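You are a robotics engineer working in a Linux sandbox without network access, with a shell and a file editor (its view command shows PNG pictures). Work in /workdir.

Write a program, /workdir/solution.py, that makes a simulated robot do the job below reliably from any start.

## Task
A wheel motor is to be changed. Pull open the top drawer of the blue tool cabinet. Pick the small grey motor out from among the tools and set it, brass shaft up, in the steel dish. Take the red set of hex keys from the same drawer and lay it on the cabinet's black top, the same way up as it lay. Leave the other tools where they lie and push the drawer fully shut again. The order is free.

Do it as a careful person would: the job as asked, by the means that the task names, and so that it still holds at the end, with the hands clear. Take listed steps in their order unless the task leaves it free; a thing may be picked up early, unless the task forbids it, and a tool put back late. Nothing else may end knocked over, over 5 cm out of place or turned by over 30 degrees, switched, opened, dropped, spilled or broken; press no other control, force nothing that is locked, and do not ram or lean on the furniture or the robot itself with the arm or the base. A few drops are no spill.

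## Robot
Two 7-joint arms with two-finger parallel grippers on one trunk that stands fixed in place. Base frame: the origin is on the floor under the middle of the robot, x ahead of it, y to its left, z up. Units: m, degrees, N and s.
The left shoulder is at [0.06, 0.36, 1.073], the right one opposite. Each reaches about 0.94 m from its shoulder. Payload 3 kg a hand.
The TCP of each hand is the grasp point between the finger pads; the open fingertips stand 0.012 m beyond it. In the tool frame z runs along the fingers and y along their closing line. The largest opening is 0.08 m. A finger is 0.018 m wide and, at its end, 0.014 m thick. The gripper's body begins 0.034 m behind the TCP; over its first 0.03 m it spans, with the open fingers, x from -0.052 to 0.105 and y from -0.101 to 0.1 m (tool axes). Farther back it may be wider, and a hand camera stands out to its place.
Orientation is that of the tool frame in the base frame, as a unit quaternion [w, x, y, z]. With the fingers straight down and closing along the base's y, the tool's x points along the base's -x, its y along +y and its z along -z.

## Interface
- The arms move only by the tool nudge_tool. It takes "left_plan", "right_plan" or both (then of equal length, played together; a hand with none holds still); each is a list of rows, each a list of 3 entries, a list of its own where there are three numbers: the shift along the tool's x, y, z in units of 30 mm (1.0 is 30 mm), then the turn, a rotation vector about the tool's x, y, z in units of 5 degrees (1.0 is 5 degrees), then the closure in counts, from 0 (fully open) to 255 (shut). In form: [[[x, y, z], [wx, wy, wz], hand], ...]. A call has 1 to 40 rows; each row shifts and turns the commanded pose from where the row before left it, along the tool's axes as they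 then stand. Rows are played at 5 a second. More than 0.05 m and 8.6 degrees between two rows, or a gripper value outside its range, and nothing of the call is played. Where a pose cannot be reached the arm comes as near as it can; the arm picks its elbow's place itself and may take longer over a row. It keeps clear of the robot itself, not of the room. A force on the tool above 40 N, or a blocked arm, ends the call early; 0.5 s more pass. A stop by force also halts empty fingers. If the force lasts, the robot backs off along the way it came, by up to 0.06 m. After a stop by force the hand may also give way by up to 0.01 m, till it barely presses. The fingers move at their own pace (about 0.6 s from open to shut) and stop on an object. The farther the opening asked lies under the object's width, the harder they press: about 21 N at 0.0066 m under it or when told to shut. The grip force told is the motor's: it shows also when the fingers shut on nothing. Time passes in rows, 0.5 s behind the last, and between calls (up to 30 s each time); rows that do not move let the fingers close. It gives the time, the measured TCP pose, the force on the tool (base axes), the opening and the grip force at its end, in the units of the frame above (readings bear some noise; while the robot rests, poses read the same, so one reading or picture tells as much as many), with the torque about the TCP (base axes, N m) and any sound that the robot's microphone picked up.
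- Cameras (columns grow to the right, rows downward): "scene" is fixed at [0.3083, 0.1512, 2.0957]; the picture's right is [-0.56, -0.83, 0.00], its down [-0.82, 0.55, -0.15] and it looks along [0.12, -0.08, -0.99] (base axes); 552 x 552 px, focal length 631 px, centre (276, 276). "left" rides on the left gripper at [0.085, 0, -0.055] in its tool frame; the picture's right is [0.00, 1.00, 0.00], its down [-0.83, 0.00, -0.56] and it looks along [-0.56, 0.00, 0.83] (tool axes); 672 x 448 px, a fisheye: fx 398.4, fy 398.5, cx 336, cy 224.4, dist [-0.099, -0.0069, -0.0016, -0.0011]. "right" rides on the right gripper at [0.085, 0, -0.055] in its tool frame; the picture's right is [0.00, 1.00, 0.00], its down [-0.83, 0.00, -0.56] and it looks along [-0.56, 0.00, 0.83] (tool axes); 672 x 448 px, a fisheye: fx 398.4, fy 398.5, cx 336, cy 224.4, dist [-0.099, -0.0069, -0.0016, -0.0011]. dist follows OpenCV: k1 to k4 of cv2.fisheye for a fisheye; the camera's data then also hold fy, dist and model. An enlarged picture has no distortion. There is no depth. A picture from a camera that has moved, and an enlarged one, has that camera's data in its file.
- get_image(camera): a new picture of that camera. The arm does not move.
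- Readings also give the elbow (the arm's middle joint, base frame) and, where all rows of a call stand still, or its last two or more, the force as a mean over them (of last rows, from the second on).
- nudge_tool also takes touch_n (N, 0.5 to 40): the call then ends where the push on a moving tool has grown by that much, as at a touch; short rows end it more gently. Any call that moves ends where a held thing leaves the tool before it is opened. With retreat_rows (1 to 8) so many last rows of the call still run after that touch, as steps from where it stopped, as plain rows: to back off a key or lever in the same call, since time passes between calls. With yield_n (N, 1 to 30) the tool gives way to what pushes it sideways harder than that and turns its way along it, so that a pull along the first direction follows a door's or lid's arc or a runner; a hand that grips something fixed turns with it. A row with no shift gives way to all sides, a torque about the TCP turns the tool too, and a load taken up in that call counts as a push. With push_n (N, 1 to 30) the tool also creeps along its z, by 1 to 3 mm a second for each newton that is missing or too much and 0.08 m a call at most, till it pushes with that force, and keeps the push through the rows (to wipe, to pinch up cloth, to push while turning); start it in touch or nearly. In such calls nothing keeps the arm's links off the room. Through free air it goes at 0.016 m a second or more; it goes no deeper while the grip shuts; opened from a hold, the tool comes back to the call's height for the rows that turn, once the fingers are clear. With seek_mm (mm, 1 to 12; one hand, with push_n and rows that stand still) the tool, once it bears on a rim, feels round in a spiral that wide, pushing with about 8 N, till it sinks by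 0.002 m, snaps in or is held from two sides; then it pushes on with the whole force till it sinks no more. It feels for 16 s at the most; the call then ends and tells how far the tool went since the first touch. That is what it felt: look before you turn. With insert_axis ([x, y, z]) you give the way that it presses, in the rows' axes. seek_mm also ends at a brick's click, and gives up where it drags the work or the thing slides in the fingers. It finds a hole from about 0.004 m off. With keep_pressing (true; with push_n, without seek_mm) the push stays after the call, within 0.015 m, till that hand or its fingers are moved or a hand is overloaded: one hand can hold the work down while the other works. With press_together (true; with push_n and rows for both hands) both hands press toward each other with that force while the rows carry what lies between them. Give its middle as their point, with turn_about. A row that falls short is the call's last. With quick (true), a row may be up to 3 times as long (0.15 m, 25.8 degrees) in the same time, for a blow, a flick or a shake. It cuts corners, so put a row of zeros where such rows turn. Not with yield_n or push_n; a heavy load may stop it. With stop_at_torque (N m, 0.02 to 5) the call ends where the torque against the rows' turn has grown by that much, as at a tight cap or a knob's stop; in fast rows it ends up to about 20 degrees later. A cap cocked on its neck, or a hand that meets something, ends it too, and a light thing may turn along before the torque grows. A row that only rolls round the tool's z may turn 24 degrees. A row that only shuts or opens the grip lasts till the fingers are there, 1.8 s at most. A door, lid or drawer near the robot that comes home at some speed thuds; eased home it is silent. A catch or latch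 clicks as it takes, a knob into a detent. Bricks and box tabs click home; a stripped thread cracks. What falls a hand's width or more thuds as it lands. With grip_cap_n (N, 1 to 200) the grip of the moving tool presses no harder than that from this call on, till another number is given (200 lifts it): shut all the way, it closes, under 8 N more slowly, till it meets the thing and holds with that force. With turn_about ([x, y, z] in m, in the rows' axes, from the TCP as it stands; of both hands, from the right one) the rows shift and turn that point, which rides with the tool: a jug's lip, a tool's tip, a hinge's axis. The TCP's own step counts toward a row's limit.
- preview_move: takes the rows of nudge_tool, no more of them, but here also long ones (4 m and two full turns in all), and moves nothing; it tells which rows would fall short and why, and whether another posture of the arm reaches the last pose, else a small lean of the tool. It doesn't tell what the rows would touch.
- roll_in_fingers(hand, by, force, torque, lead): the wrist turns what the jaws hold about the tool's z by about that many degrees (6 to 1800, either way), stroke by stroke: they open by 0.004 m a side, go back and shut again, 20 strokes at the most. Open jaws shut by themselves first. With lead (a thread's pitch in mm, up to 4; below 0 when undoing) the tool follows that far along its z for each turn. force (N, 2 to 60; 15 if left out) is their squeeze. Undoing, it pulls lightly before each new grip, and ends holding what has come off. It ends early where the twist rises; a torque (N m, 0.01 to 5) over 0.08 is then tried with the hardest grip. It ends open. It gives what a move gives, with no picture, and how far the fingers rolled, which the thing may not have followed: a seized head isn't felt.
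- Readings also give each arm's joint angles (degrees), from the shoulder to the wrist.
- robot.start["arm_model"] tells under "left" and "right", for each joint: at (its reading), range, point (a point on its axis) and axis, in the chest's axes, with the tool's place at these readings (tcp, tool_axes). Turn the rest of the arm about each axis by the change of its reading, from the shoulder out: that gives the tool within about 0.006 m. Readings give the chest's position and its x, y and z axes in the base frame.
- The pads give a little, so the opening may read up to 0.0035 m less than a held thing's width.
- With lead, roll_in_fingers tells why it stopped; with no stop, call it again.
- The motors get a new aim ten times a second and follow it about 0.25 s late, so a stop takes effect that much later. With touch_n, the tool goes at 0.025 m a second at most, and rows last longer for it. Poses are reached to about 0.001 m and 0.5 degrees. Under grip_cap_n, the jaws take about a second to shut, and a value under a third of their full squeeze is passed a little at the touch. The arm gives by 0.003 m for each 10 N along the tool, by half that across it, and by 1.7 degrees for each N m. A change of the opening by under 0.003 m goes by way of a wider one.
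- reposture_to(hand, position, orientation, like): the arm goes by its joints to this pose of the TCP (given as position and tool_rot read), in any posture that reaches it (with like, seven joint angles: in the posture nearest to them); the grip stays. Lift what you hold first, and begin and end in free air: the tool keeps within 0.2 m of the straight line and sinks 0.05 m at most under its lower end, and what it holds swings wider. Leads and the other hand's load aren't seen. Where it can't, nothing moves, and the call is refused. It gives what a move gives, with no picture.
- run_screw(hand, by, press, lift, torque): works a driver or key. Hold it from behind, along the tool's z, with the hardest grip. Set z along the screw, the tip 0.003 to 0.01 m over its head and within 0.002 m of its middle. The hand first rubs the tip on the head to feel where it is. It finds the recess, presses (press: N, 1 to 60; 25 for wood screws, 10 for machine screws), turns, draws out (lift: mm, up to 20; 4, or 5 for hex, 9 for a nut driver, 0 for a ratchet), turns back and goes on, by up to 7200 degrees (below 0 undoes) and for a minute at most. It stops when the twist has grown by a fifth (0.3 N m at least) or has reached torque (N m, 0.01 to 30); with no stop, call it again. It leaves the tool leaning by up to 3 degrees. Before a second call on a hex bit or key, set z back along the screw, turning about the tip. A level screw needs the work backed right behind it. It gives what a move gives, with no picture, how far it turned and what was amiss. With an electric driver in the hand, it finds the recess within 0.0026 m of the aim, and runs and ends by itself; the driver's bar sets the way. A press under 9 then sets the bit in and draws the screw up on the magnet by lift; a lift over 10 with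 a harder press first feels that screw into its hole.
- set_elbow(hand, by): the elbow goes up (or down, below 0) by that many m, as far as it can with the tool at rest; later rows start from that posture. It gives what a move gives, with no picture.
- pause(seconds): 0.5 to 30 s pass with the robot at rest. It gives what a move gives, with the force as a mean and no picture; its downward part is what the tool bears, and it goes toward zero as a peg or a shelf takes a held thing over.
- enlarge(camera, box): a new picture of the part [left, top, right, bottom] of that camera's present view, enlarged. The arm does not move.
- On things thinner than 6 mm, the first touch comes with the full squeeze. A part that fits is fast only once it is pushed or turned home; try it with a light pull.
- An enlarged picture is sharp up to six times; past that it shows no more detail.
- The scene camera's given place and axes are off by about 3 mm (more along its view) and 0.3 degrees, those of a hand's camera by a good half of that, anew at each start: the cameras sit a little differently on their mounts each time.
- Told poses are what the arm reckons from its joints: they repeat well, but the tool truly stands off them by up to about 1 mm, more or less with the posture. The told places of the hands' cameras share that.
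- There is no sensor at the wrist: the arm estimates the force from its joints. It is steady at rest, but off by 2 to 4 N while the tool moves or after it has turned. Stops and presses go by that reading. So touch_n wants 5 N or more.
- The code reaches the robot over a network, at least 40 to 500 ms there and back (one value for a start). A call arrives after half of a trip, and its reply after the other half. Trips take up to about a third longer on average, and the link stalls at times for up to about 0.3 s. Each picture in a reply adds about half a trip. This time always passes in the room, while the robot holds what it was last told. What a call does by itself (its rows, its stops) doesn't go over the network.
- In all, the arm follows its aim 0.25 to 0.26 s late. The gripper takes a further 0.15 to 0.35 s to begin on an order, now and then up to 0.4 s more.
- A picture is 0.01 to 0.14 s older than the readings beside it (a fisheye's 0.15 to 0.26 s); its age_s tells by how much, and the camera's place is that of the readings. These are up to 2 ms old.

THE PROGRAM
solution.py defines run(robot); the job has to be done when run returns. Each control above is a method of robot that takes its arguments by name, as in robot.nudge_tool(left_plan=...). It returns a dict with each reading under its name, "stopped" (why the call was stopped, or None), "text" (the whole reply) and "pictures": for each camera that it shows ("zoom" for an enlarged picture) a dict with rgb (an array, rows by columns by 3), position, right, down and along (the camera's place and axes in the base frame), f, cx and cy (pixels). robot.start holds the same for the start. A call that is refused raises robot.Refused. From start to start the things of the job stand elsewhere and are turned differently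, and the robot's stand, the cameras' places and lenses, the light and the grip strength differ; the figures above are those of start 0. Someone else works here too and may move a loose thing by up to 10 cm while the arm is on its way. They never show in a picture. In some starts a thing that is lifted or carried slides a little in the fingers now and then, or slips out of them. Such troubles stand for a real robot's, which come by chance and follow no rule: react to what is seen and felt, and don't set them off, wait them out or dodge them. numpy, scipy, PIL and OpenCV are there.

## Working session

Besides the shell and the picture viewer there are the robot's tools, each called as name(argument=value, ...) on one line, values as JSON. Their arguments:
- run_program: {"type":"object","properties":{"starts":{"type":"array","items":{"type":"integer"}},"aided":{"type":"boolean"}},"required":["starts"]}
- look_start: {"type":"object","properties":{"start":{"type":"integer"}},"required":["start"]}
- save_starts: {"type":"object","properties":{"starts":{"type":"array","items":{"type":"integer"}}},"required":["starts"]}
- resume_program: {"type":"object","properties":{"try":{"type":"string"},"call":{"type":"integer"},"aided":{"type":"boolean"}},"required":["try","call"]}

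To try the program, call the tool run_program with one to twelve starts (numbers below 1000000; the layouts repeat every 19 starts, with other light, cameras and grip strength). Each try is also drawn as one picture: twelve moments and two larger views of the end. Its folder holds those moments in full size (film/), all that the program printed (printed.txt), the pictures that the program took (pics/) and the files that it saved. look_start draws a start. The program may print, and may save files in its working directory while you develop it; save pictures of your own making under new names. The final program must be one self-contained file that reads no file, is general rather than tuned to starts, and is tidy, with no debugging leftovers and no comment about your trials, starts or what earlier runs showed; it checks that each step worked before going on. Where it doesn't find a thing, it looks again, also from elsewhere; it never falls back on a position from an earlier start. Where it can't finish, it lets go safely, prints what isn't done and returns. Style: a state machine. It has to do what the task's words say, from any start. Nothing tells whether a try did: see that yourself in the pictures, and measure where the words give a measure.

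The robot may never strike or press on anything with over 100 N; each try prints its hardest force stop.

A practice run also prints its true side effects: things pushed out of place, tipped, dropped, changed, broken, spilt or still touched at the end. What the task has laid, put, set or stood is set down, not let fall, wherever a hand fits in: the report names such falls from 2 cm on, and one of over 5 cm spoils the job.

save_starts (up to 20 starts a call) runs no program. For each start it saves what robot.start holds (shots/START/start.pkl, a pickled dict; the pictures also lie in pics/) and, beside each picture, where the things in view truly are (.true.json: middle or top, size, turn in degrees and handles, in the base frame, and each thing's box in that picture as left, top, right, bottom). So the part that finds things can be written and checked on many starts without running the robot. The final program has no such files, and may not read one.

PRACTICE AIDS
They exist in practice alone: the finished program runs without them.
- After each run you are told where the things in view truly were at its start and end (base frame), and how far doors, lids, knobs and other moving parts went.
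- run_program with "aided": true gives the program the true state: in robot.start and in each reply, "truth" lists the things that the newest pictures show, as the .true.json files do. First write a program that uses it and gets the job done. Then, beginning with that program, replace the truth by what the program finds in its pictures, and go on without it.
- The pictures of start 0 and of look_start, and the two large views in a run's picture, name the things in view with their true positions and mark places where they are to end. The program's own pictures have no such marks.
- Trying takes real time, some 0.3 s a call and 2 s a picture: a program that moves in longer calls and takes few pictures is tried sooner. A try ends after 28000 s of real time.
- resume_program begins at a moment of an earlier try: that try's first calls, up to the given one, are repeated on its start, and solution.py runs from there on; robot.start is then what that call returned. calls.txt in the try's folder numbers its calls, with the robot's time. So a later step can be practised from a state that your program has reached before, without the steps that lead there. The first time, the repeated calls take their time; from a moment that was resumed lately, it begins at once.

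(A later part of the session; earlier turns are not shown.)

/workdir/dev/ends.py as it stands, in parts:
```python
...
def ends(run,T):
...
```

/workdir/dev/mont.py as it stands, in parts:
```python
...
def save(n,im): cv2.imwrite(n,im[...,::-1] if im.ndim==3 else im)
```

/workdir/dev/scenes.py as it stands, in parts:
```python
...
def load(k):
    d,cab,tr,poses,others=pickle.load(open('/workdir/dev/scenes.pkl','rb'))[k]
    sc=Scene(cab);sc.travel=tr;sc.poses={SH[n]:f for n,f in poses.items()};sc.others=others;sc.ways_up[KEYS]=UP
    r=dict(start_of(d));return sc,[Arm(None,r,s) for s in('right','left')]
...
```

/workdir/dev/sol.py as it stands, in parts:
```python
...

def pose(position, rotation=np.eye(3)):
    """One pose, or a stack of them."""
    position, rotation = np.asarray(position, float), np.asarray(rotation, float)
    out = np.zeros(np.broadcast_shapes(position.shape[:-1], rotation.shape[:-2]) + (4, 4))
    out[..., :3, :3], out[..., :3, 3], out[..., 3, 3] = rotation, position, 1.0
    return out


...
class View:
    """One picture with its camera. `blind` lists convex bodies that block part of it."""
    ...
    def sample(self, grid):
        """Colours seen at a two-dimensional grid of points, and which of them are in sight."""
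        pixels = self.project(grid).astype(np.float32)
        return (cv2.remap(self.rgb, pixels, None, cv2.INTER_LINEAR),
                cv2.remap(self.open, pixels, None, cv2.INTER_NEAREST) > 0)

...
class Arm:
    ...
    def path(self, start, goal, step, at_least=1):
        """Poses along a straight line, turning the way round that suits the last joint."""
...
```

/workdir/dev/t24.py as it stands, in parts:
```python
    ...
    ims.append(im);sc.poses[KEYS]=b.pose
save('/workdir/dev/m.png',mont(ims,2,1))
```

View /workdir/dev/ends.png

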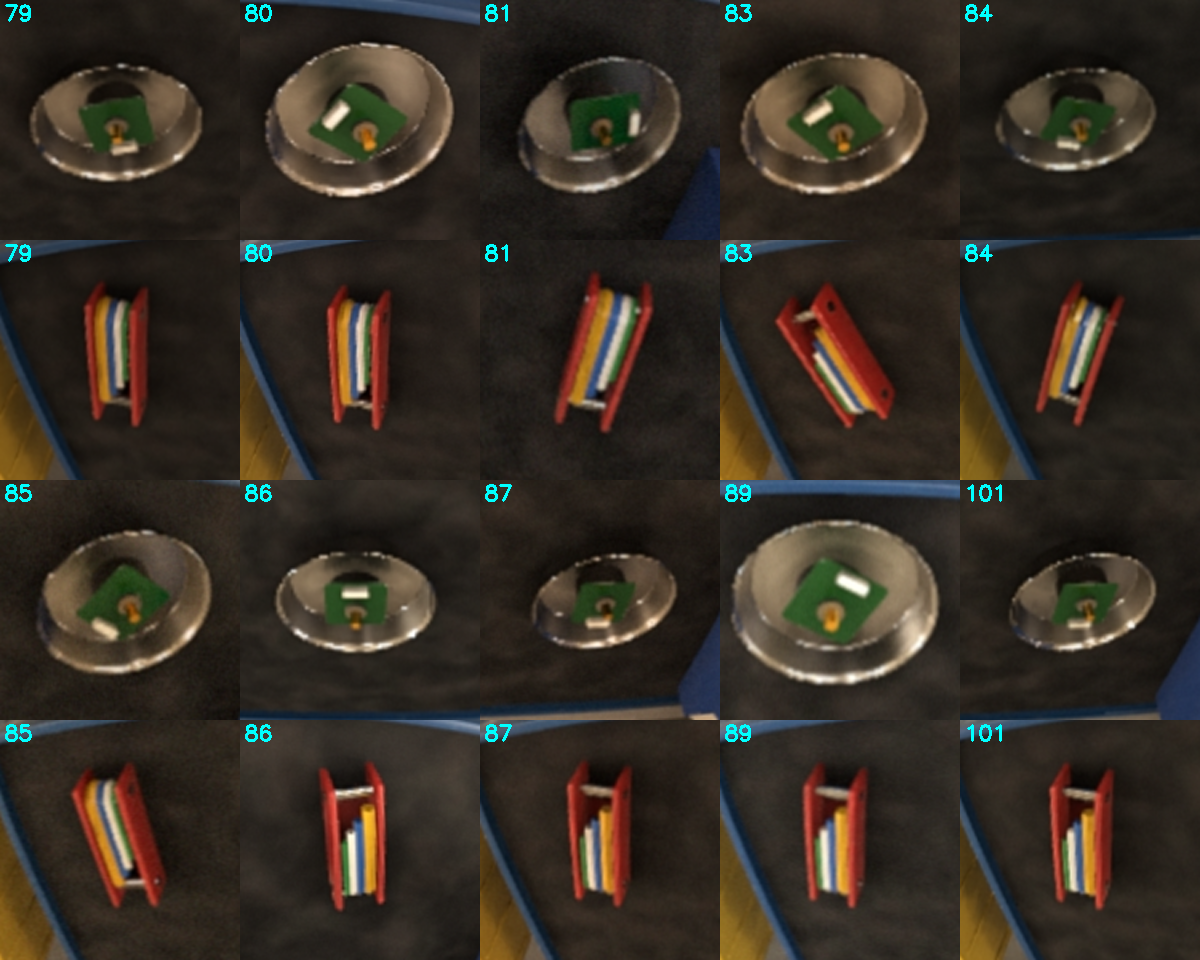

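View /workdir/runs/038_start101/film.png

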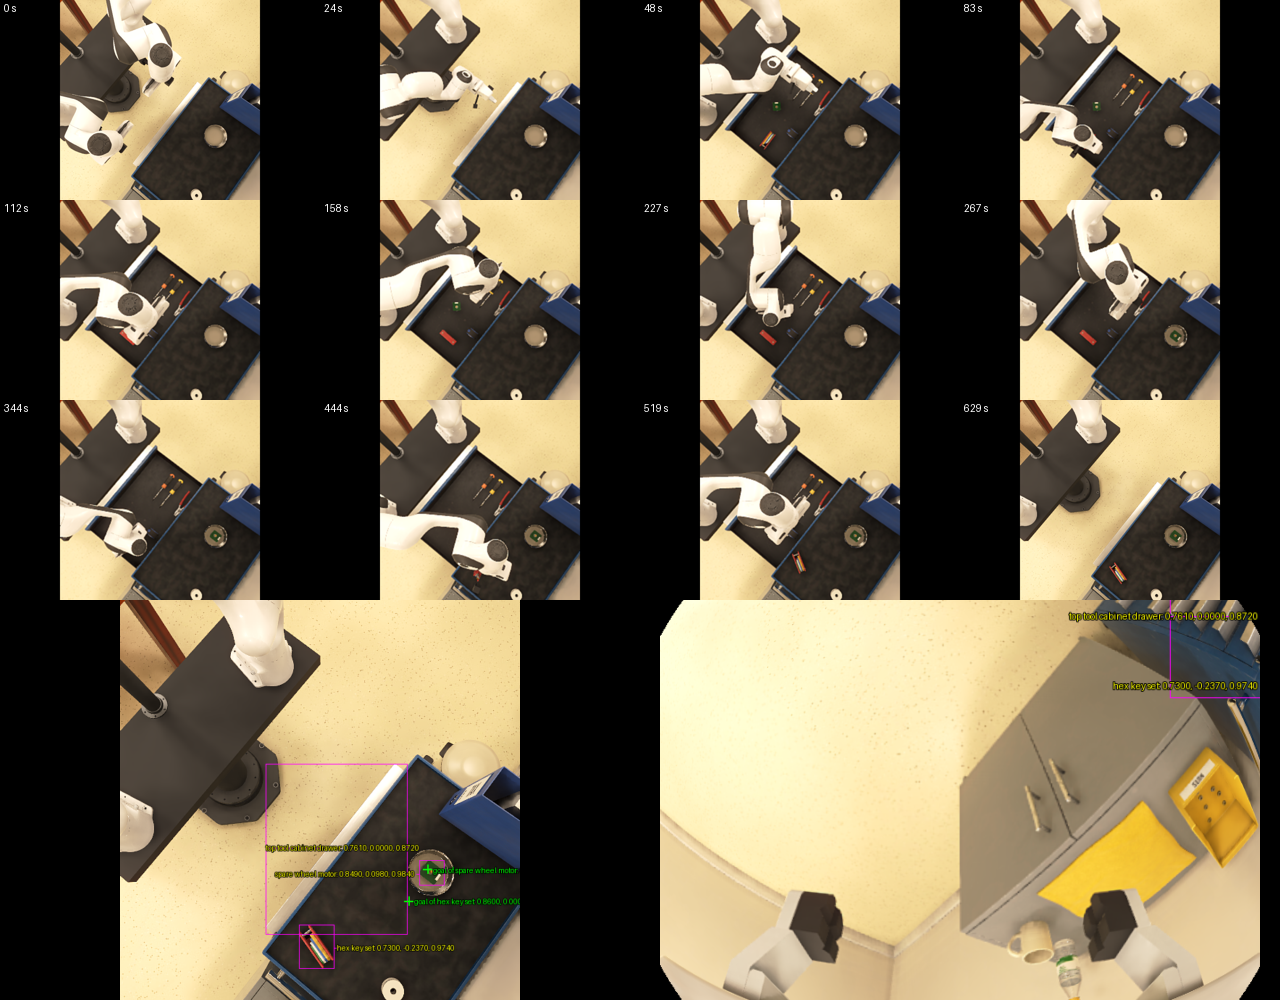

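run_program(starts=[90,91,92,93,94,95,96,97,107,102])

```text
start 90: the program ran to its end; ended at 302 s after 132 calls; force stops 0; side effects: none; picture: runs/039_start90/film.png
truly, at the start (base frame, m): top tool cabinet drawer middle [0.761, 0.05, 0.872], slid to 0.0 (shut 0.0, open 0.375); weigh dish top [0.848, 0.007, 0.971], turned -74.0 degrees; tool cabinet top top [0.86, 0.05, 0.96], turned -90.0 degrees; ring binder middle [0.92, 0.33, 1.119], turned -90.0 degrees
truly, at the end (base frame, m): top tool cabinet drawer middle [0.761, 0.05, 0.872], slid to -0.0 (shut 0.0, open 0.375); spare wheel motor middle [0.849, 0.007, 0.984], turned -16.0 degrees; weigh dish top [0.848, 0.007, 0.971], turned -74.0 degrees; hex key set middle [0.728, -0.192, 0.974], turned 166.0 degrees; tool cabinet top top [0.86, 0.05, 0.96], turned -90.0 degrees
truly, parts that move: top tool cabinet drawer slides from 0 (shut) to 375 (open) mm: 0 at the start, 0 to 359.5 on the way, -0 at the end; second tool cabinet drawer slides from 0 (shut) to 375 (open) mm: 0 at the start, 0 to 0 on the way, 0 at the end; third tool cabinet drawer slides from 0 (shut) to 375 (open) mm: 0 at the start, 0 to 0 on the way, 0 at the end; fourth tool cabinet drawer slides from 0 (shut) to 375 (open) mm: 0 at the start, 0 to 0 on the way, 0 at the end; motor shaft turns from 0 (shut) to 360 (open) degrees: 0 at the start, 0 to 0 on the way, -0 at the end

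start 91: the program ran to its end; ended at 249 s after 121 calls; force stops 0; side effects: none; picture: runs/039_start91/film.png
truly, at the start (base frame, m): top tool cabinet drawer middle [0.711, 0.0, 0.872], slid to 0.0 (shut 0.0, open 0.375); weigh dish top [0.679, 0.047, 0.971], turned 71.0 degrees; tool cabinet top top [0.81, 0.0, 0.96], turned -90.0 degrees; weighing dish middle [0.679, 0.047, 0.977], turned 71.0 degrees; ring binder middle [0.87, 0.28, 1.119], turned -90.0 degrees
truly, at the end (base frame, m): top tool cabinet drawer middle [0.711, 0.0, 0.872], slid to -0.0 (shut 0.0, open 0.375); spare wheel motor middle [0.677, 0.046, 0.984], turned 120.0 degrees; weigh dish top [0.679, 0.047, 0.971], turned 71.0 degrees; hex key set middle [0.692, -0.243, 0.974], turned -180.0 degrees; tool cabinet top top [0.81, 0.0, 0.96], turned -90.0 degrees
truly, parts that move: top tool cabinet drawer slides from 0 (shut) to 375 (open) mm: 0 at the start, 0 to 361 on the way, -0 at the end; second tool cabinet drawer slides from 0 (shut) to 375 (open) mm: 0 at the start, 0 to 0 on the way, 0 at the end; third tool cabinet drawer slides from 0 (shut) to 375 (open) mm: 0 at the start, 0 to 0 on the way, 0 at the end; fourth tool cabinet drawer slides from 0 (shut) to 375 (open) mm: 0 at the start, 0 to 0 on the way, 0 at the end; motor shaft turns from 0 (shut) to 360 (open) degrees: 0 at the start, 0 to 0 on the way, -0 at the end

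start 92: the program ran to its end; ended at 351 s after 153 calls; force stops 0; side effects: none; picture: runs/039_start92/film.png
truly, at the start (base frame, m): top tool cabinet drawer middle [0.761, 0.1, 0.872], slid to 0.0 (shut 0.0, open 0.375); weigh dish top [0.858, 0.125, 0.971], turned 101.0 degrees; tool cabinet top top [0.86, 0.1, 0.96], turned -90.0 degrees; solder reel middle [0.95, -0.1, 0.972], turned 180.0 degrees; weighing dish middle [0.858, 0.125, 0.977], turned 101.0 degrees
truly, at the end (base frame, m): top tool cabinet drawer middle [0.761, 0.1, 0.872], slid to -0.0 (shut 0.0, open 0.375); spare wheel motor middle [0.86, 0.123, 0.984], turned 90.0 degrees; weigh dish top [0.858, 0.125, 0.971], turned 101.0 degrees; hex key set middle [0.727, -0.139, 0.974], turned 15.0 degrees; tool cabinet top top [0.86, 0.1, 0.96], turned -90.0 degrees
truly, parts that move: top tool cabinet drawer slides from 0 (shut) to 375 (open) mm: 0 at the start, 0 to 360.1 on the way, -0 at the end; second tool cabinet drawer slides from 0 (shut) to 375 (open) mm: 0 at the start, 0 to 0 on the way, 0 at the end; third tool cabinet drawer slides from 0 (shut) to 375 (open) mm: 0 at the start, 0 to 0 on the way, 0 at the end; fourth tool cabinet drawer slides from 0 (shut) to 375 (open) mm: 0 at the start, 0 to 0 on the way, 0 at the end; motor shaft turns from 0 (shut) to 360 (open) degrees: 0 at the start, 0 to 0 on the way, 0 at the end

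start 93: the program ran to its end; ended at 446 s after 198 calls; force stops 0; side effects: none; picture: runs/039_start93/film.png
truly, at the start (base frame, m): top tool cabinet drawer middle [0.761, 0.1, 0.872], slid to 0.0 (shut 0.0, open 0.375); weigh dish top [0.72, 0.213, 0.971], turned 90.0 degrees; tool cabinet top top [0.86, 0.1, 0.96], turned -90.0 degrees; weighing dish middle [0.72, 0.213, 0.977], turned 90.0 degrees
truly, at the end (base frame, m): top tool cabinet drawer middle [0.761, 0.1, 0.872], slid to -0.0 (shut 0.0, open 0.375); spare wheel motor middle [0.717, 0.21, 0.984], turned 15.0 degrees; weigh dish top [0.72, 0.213, 0.971], turned 90.0 degrees; hex key set middle [0.729, -0.142, 0.974], turned -15.0 degrees; tool cabinet top top [0.86, 0.1, 0.96], turned -90.0 degrees
truly, parts that move: top tool cabinet drawer slides from 0 (shut) to 375 (open) mm: 0 at the start, 0 to 360.7 on the way, -0 at the end; second tool cabinet drawer slides from 0 (shut) to 375 (open) mm: 0 at the start, 0 to 0 on the way, 0 at the end; third tool cabinet drawer slides from 0 (shut) to 375 (open) mm: 0 at the start, 0 to 0 on the way, 0 at the end; fourth tool cabinet drawer slides from 0 (shut) to 375 (open) mm: 0 at the start, 0 to 0 on the way, 0 at the end; motor shaft turns from 0 (shut) to 360 (open) degrees: -0 at the start, -0 to -0 on the way, 0 at the end
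CARRY: the right hand did not get there (stopped in row 7 (right hand): the held thing left the tool; the commanded pose is now the measured one)
TAKE: the fingers did not close on the hex key set

start 94: the program ran to its end; ended at 306 s after 130 calls; force stops 0; side effects: none; picture: runs/039_start94/film.png
truly, at the start (base frame, m): top tool cabinet drawer middle [0.711, 0.2, 0.872], slid to 0.0 (shut 0.0, open 0.375); weigh dish top [0.776, 0.182, 0.971], turned -9.0 degrees; tool cabinet top top [0.81, 0.2, 0.96], turned -90.0 degrees; weighing dish middle [0.776, 0.182, 0.977], turned -9.0 degrees
truly, at the end (base frame, m): top tool cabinet drawer middle [0.711, 0.2, 0.872], slid to -0.0 (shut 0.0, open 0.375); spare wheel motor middle [0.773, 0.177, 0.984], turned -106.0 degrees; weigh dish top [0.776, 0.182, 0.971], turned -9.0 degrees; hex key set middle [0.68, -0.04, 0.974], turned -15.0 degrees; tool cabinet top top [0.81, 0.2, 0.96], turned -90.0 degrees
truly, parts that move: top tool cabinet drawer slides from 0 (shut) to 375 (open) mm: 0 at the start, 0 to 360.3 on the way, -0 at the end; second tool cabinet drawer slides from 0 (shut) to 375 (open) mm: 0 at the start, 0 to 0 on the way, 0 at the end; third tool cabinet drawer slides from 0 (shut) to 375 (open) mm: 0 at the start, 0 to 0 on the way, 0 at the end; fourth tool cabinet drawer slides from 0 (shut) to 375 (open) mm: 0 at the start, 0 to 0 on the way, 0 at the end; motor shaft turns from 0 (shut) to 360 (open) degrees: 0 at the start, 0 to 0 on the way, -0 at the end

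start 95: the program ran to its end; ended at 330 s after 133 calls; force stops 0; side effects: none; picture: runs/039_start95/film.png
truly, at the start (base frame, m): top tool cabinet drawer middle [0.761, 0.1, 0.872], slid to 0.0 (shut 0.0, open 0.375); weigh dish top [0.755, 0.209, 0.971], turned -173.0 degrees; tool cabinet top top [0.86, 0.1, 0.96], turned -90.0 degrees; weighing dish middle [0.755, 0.209, 0.977], turned -173.0 degrees; ring binder middle [0.92, 0.38, 1.119], turned -90.0 degrees
truly, at the end (base frame, m): top tool cabinet drawer middle [0.761, 0.1, 0.872], slid to -0.0 (shut 0.0, open 0.375); spare wheel motor middle [0.754, 0.211, 0.984], turned -60.0 degrees; weigh dish top [0.755, 0.209, 0.971], turned -173.0 degrees; hex key set middle [0.724, -0.137, 0.974], turned 165.0 degrees; tool cabinet top top [0.86, 0.1, 0.96], turned -90.0 degrees
truly, parts that move: top tool cabinet drawer slides from 0 (shut) to 375 (open) mm: 0 at the start, 0 to 360.5 on the way, -0 at the end; second tool cabinet drawer slides from 0 (shut) to 375 (open) mm: 0 at the start, 0 to 0 on the way, 0 at the end; third tool cabinet drawer slides from 0 (shut) to 375 (open) mm: 0 at the start, 0 to 0 on the way, 0 at the end; fourth tool cabinet drawer slides from 0 (shut) to 375 (open) mm: 0 at the start, 0 to 0 on the way, 0 at the end; motor shaft turns from 0 (shut) to 360 (open) degrees: 0 at the start, 0 to 0 on the way, -0 at the end

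start 96: the program ran to its end; ended at 428 s after 186 calls; force stops 0; side effects: none; picture: runs/039_start96/film.png
truly, at the start (base frame, m): top tool cabinet drawer middle [0.761, 0.0, 0.872], slid to 0.0 (shut 0.0, open 0.375); weigh dish top [0.787, -0.025, 0.971], turned -159.0 degrees; tool cabinet top top [0.86, 0.0, 0.96], turned -90.0 degrees; ring binder middle [0.92, 0.28, 1.119], turned -90.0 degrees; weighing dish middle [0.787, -0.025, 0.977], turned -159.0 degrees; solder reel middle [0.95, -0.2, 0.972], turned 180.0 degrees
truly, at the end (base frame, m): top tool cabinet drawer middle [0.761, 0.0, 0.872], slid to -0.0 (shut 0.0, open 0.375); spare wheel motor middle [0.787, -0.024, 0.984], turned -15.0 degrees; weigh dish top [0.787, -0.025, 0.971], turned -159.0 degrees; hex key set middle [0.73, -0.239, 0.974], turned 165.0 degrees; tool cabinet top top [0.86, 0.0, 0.96], turned -90.0 degrees
truly, parts that move: top tool cabinet drawer slides from 0 (shut) to 375 (open) mm: 0 at the start, 0 to 360.3 on the way, -0 at the end; second tool cabinet drawer slides from 0 (shut) to 375 (open) mm: 0 at the start, 0 to 0 on the way, 0 at the end; third tool cabinet drawer slides from 0 (shut) to 375 (open) mm: 0 at the start, 0 to 0 on the way, 0 at the end; fourth tool cabinet drawer slides from 0 (shut) to 375 (open) mm: 0 at the start, 0 to 0 on the way, 0 at the end; motor shaft turns from 0 (shut) to 360 (open) degrees: -0 at the start, -0 to -0 on the way, 0 at the end
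CARRY: the right hand did not get there (stopped in row 9 (right hand): the held thing left the tool; the commanded pose is now the measured one)
TAKE: the hex key set is no longer there
CARRY: the right hand did not get there (stopped in row 8 (right hand): the held thing left the tool; the commanded pose is now the measured one)

start 97: the program ran to its end; ended at 315 s after 132 calls; force stops 0; side effects: none; picture: runs/039_start97/film.png
truly, at the start (base frame, m): top tool cabinet drawer middle [0.761, 0.0, 0.872], slid to 0.0 (shut 0.0, open 0.375); weigh dish top [0.724, 0.005, 0.971], turned 13.0 degrees; tool cabinet top top [0.86, 0.0, 0.96], turned -90.0 degrees; weighing dish middle [0.724, 0.005, 0.977], turned 13.0 degrees; ring binder middle [0.92, 0.28, 1.119], turned -90.0 degrees
truly, at the end (base frame, m): top tool cabinet drawer middle [0.761, 0.0, 0.872], slid to -0.0 (shut 0.0, open 0.375); spare wheel motor middle [0.722, 0.008, 0.984], turned 124.0 degrees; weigh dish top [0.724, 0.005, 0.971], turned 13.0 degrees; hex key set middle [0.729, -0.242, 0.974], turned -15.0 degrees; tool cabinet top top [0.86, 0.0, 0.96], turned -90.0 degrees
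truly, parts that move: top tool cabinet drawer slides from 0 (shut) to 375 (open) mm: 0 at the start, 0 to 360.3 on the way, -0 at the end; second tool cabinet drawer slides from 0 (shut) to 375 (open) mm: 0 at the start, 0 to 0 on the way, 0 at the end; third tool cabinet drawer slides from 0 (shut) to 375 (open) mm: 0 at the start, 0 to 0 on the way, 0 at the end; fourth tool cabinet drawer slides from 0 (shut) to 375 (open) mm: 0 at the start, 0 to 0 on the way, 0 at the end; motor shaft turns from 0 (shut) to 360 (open) degrees: 0 at the start, 0 to 1.2 on the way, 1.2 at the end

start 107: the program ran to its end; ended at 312 s after 143 calls; force stops 0; side effects: none; picture: runs/039_start107/film.png
truly, at the start (base frame, m): top tool cabinet drawer middle [0.761, 0.05, 0.872], slid to 0.0 (shut 0.0, open 0.375); weigh dish top [0.71, 0.115, 0.971], turned 111.0 degrees; tool cabinet top top [0.86, 0.05, 0.96], turned -90.0 degrees; weighing dish middle [0.71, 0.115, 0.977], turned 111.0 degrees; ring binder middle [0.92, 0.33, 1.119], turned -90.0 degrees
truly, at the end (base frame, m): top tool cabinet drawer middle [0.761, 0.05, 0.872], slid to -0.0 (shut 0.0, open 0.375); spare wheel motor middle [0.709, 0.116, 0.984], turned -1.0 degrees; weigh dish top [0.71, 0.115, 0.971], turned 111.0 degrees; hex key set middle [0.727, -0.191, 0.974], turned -15.0 degrees; tool cabinet top top [0.86, 0.05, 0.96], turned -90.0 degrees
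truly, parts that move: top tool cabinet drawer slides from 0 (shut) to 375 (open) mm: 0 at the start, 0 to 360.4 on the way, -0 at the end; second tool cabinet drawer slides from 0 (shut) to 375 (open) mm: 0 at the start, 0 to 0 on the way, 0 at the end; third tool cabinet drawer slides from 0 (shut) to 375 (open) mm: 0 at the start, 0 to 0 on the way, 0 at the end; fourth tool cabinet drawer slides from 0 (shut) to 375 (open) mm: 0 at the start, 0 to 0 on the way, 0 at the end; motor shaft turns from 0 (shut) to 360 (open) degrees: -0 at the start, -0 to -0 on the way, -0 at the end

start 102: the program ran to its end; ended at 380 s after 153 calls; force stops 0; side effects: none; picture: runs/039_start102/film.png
truly, at the start (base frame, m): top tool cabinet drawer middle [0.761, 0.0, 0.872], slid to 0.0 (shut 0.0, open 0.375); weigh dish top [0.743, 0.023, 0.971], turned -105.0 degrees; tool cabinet top top [0.86, 0.0, 0.96], turned -90.0 degrees; weighing dish middle [0.743, 0.023, 0.977], turned -105.0 degrees
truly, at the end (base frame, m): top tool cabinet drawer middle [0.761, 0.0, 0.872], slid to -0.0 (shut 0.0, open 0.375); spare wheel motor middle [0.743, 0.023, 0.984], turned -45.0 degrees; weigh dish top [0.743, 0.023, 0.971], turned -105.0 degrees; hex key set middle [0.73, -0.243, 0.974], turned 166.0 degrees; tool cabinet top top [0.86, 0.0, 0.96], turned -90.0 degrees
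truly, parts that move: top tool cabinet drawer slides from 0 (shut) to 375 (open) mm: 0 at the start, 0 to 360.4 on the way, -0 at the end; second tool cabinet drawer slides from 0 (shut) to 375 (open) mm: 0 at the start, 0 to 0 on the way, 0 at the end; third tool cabinet drawer slides from 0 (shut) to 375 (open) mm: 0 at the start, 0 to 0 on the way, 0 at the end; fourth tool cabinet drawer slides from 0 (shut) to 375 (open) mm: 0 at the start, 0 to 0 on the way, 0 at the end; motor shaft turns from 0 (shut) to 360 (open) degrees: -0 at the start, -0 to -0 on the way, -0 at the end
```

```bash
cd /workdir && python - <<'E'
import sys;sys.path.insert(0,'dev')
from ends import *
ends('039',{90:((.849,.007),(.728,-.192)),91:((.677,.046),(.692,-.243)),92:((.86,.123),(.727,-.139)),93:((.717,.21),(.729,-.142)),94:((.773,.177),(.68,-.04)),95:((.754,.211),(.724,-.137)),96:((.787,-.024),(.73,-.239)),97:((.722,.008),(.729,-.242)),107:((.709,.116),(.727,-.191)),102:((.743,.023),(.73,-.243))})
# drawer seen from above, at each survey, for the tries in which something went wrong
rows=[]
for r in ('038_start80','038_start83','038_start101','039_start93','039_start96'):
    t=[];last=-9
    for i,f in enumerate(sorted(glob.glob(f'runs/{r}/pics/*.png'))):
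        if 'scene' in f or '/000' in f: continue
        cam=json.load(open(f[:-4]+'.json'))
        if cam['position'][2]>1.2 and cam['along'][2]<-0.95:
            if i-last>1:
                cam['rgb']=np.array(Image.open(f).convert('RGB'));v=View(cam,np.ones(3)*1.8)
                xs,ys=np.arange(.68,.27,-.0025),np.arange(.2,-.32,-.0025)
                im=v.sample(np.stack(np.broadcast_arrays(xs[:,None],ys[None],.87),-1))[0].astype(np.uint8).copy()
                cv2.putText(im,r[9:]+':'+f.split('/')[-1][:3],(2,158),0,.45,(0,255,255),1);t.append(im)
            last=i
    t=(t+[t[0]*0]*7)[:7];rows.append(np.hstack(t))
Image.fromarray(np.vstack(rows)).save('dev/m.png')
E
md5sum solution.py; cmp solution.py dev/sol.py && echo same
```

```text
cb5aca9ae55461bc3537acd3b887338a  solution.py
same
```

View /workdir/dev/ends.png

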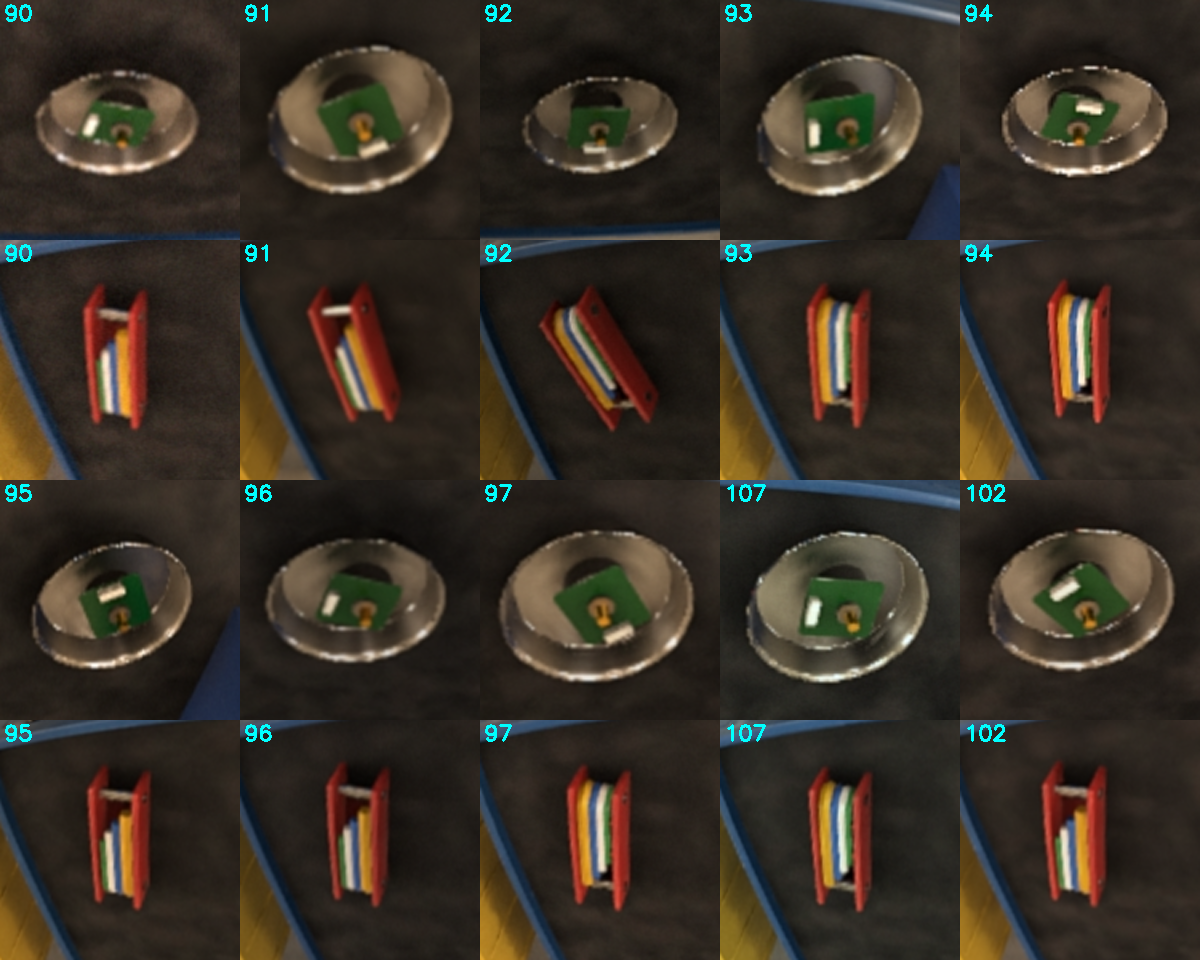

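View /workdir/dev/m.png

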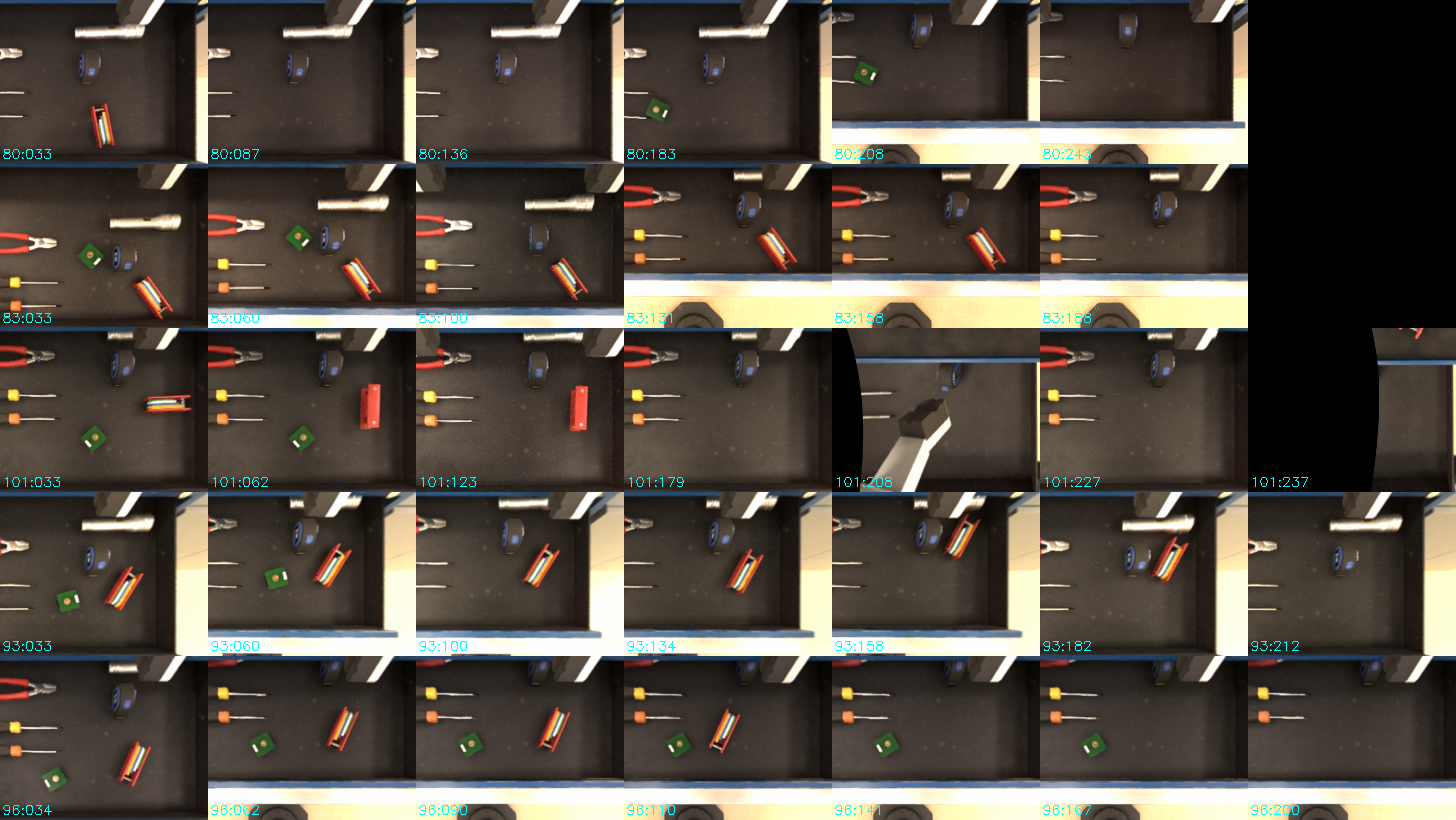

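View /workdir/runs/038_start80/film.png

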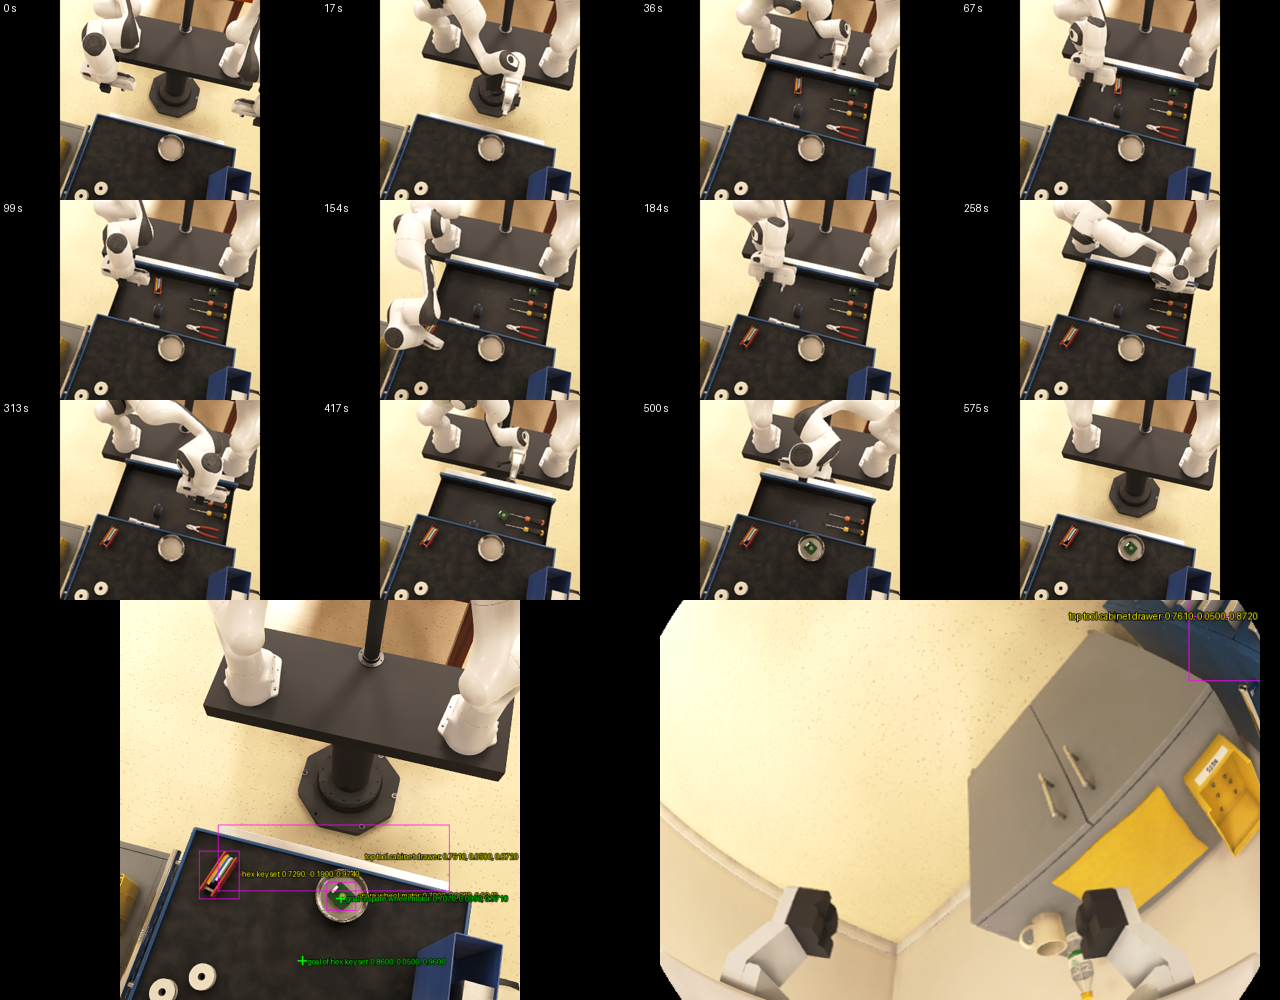

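```bash
cd /workdir && grep -c "held thing left" runs/03[89]*/printed.txt | grep -v ':0'; grep -l "Not done" runs/03[89]*/printed.txt; ls runs | grep '^03[89]' | sed 's/.*start//' | while read k; do echo -n "$k:$(ls -d runs/*_start$k | wc -l) "; done; echo; ls runs | grep '^03[89]' | sed 's/.*start//' | awk '{print $1%19}' | sort -un | wc -l
```

```text
runs/038_start101/printed.txt:1
runs/038_start80/printed.txt:2
runs/038_start83/printed.txt:1
runs/039_start93/printed.txt:1
runs/039_start96/printed.txt:2
101:1 79:1 80:1 81:1 83:1 84:1 85:1 86:1 87:1 89:1 102:1 107:1 90:1 91:1 92:1 93:1 94:1 95:1 96:1 97:1 
19
```

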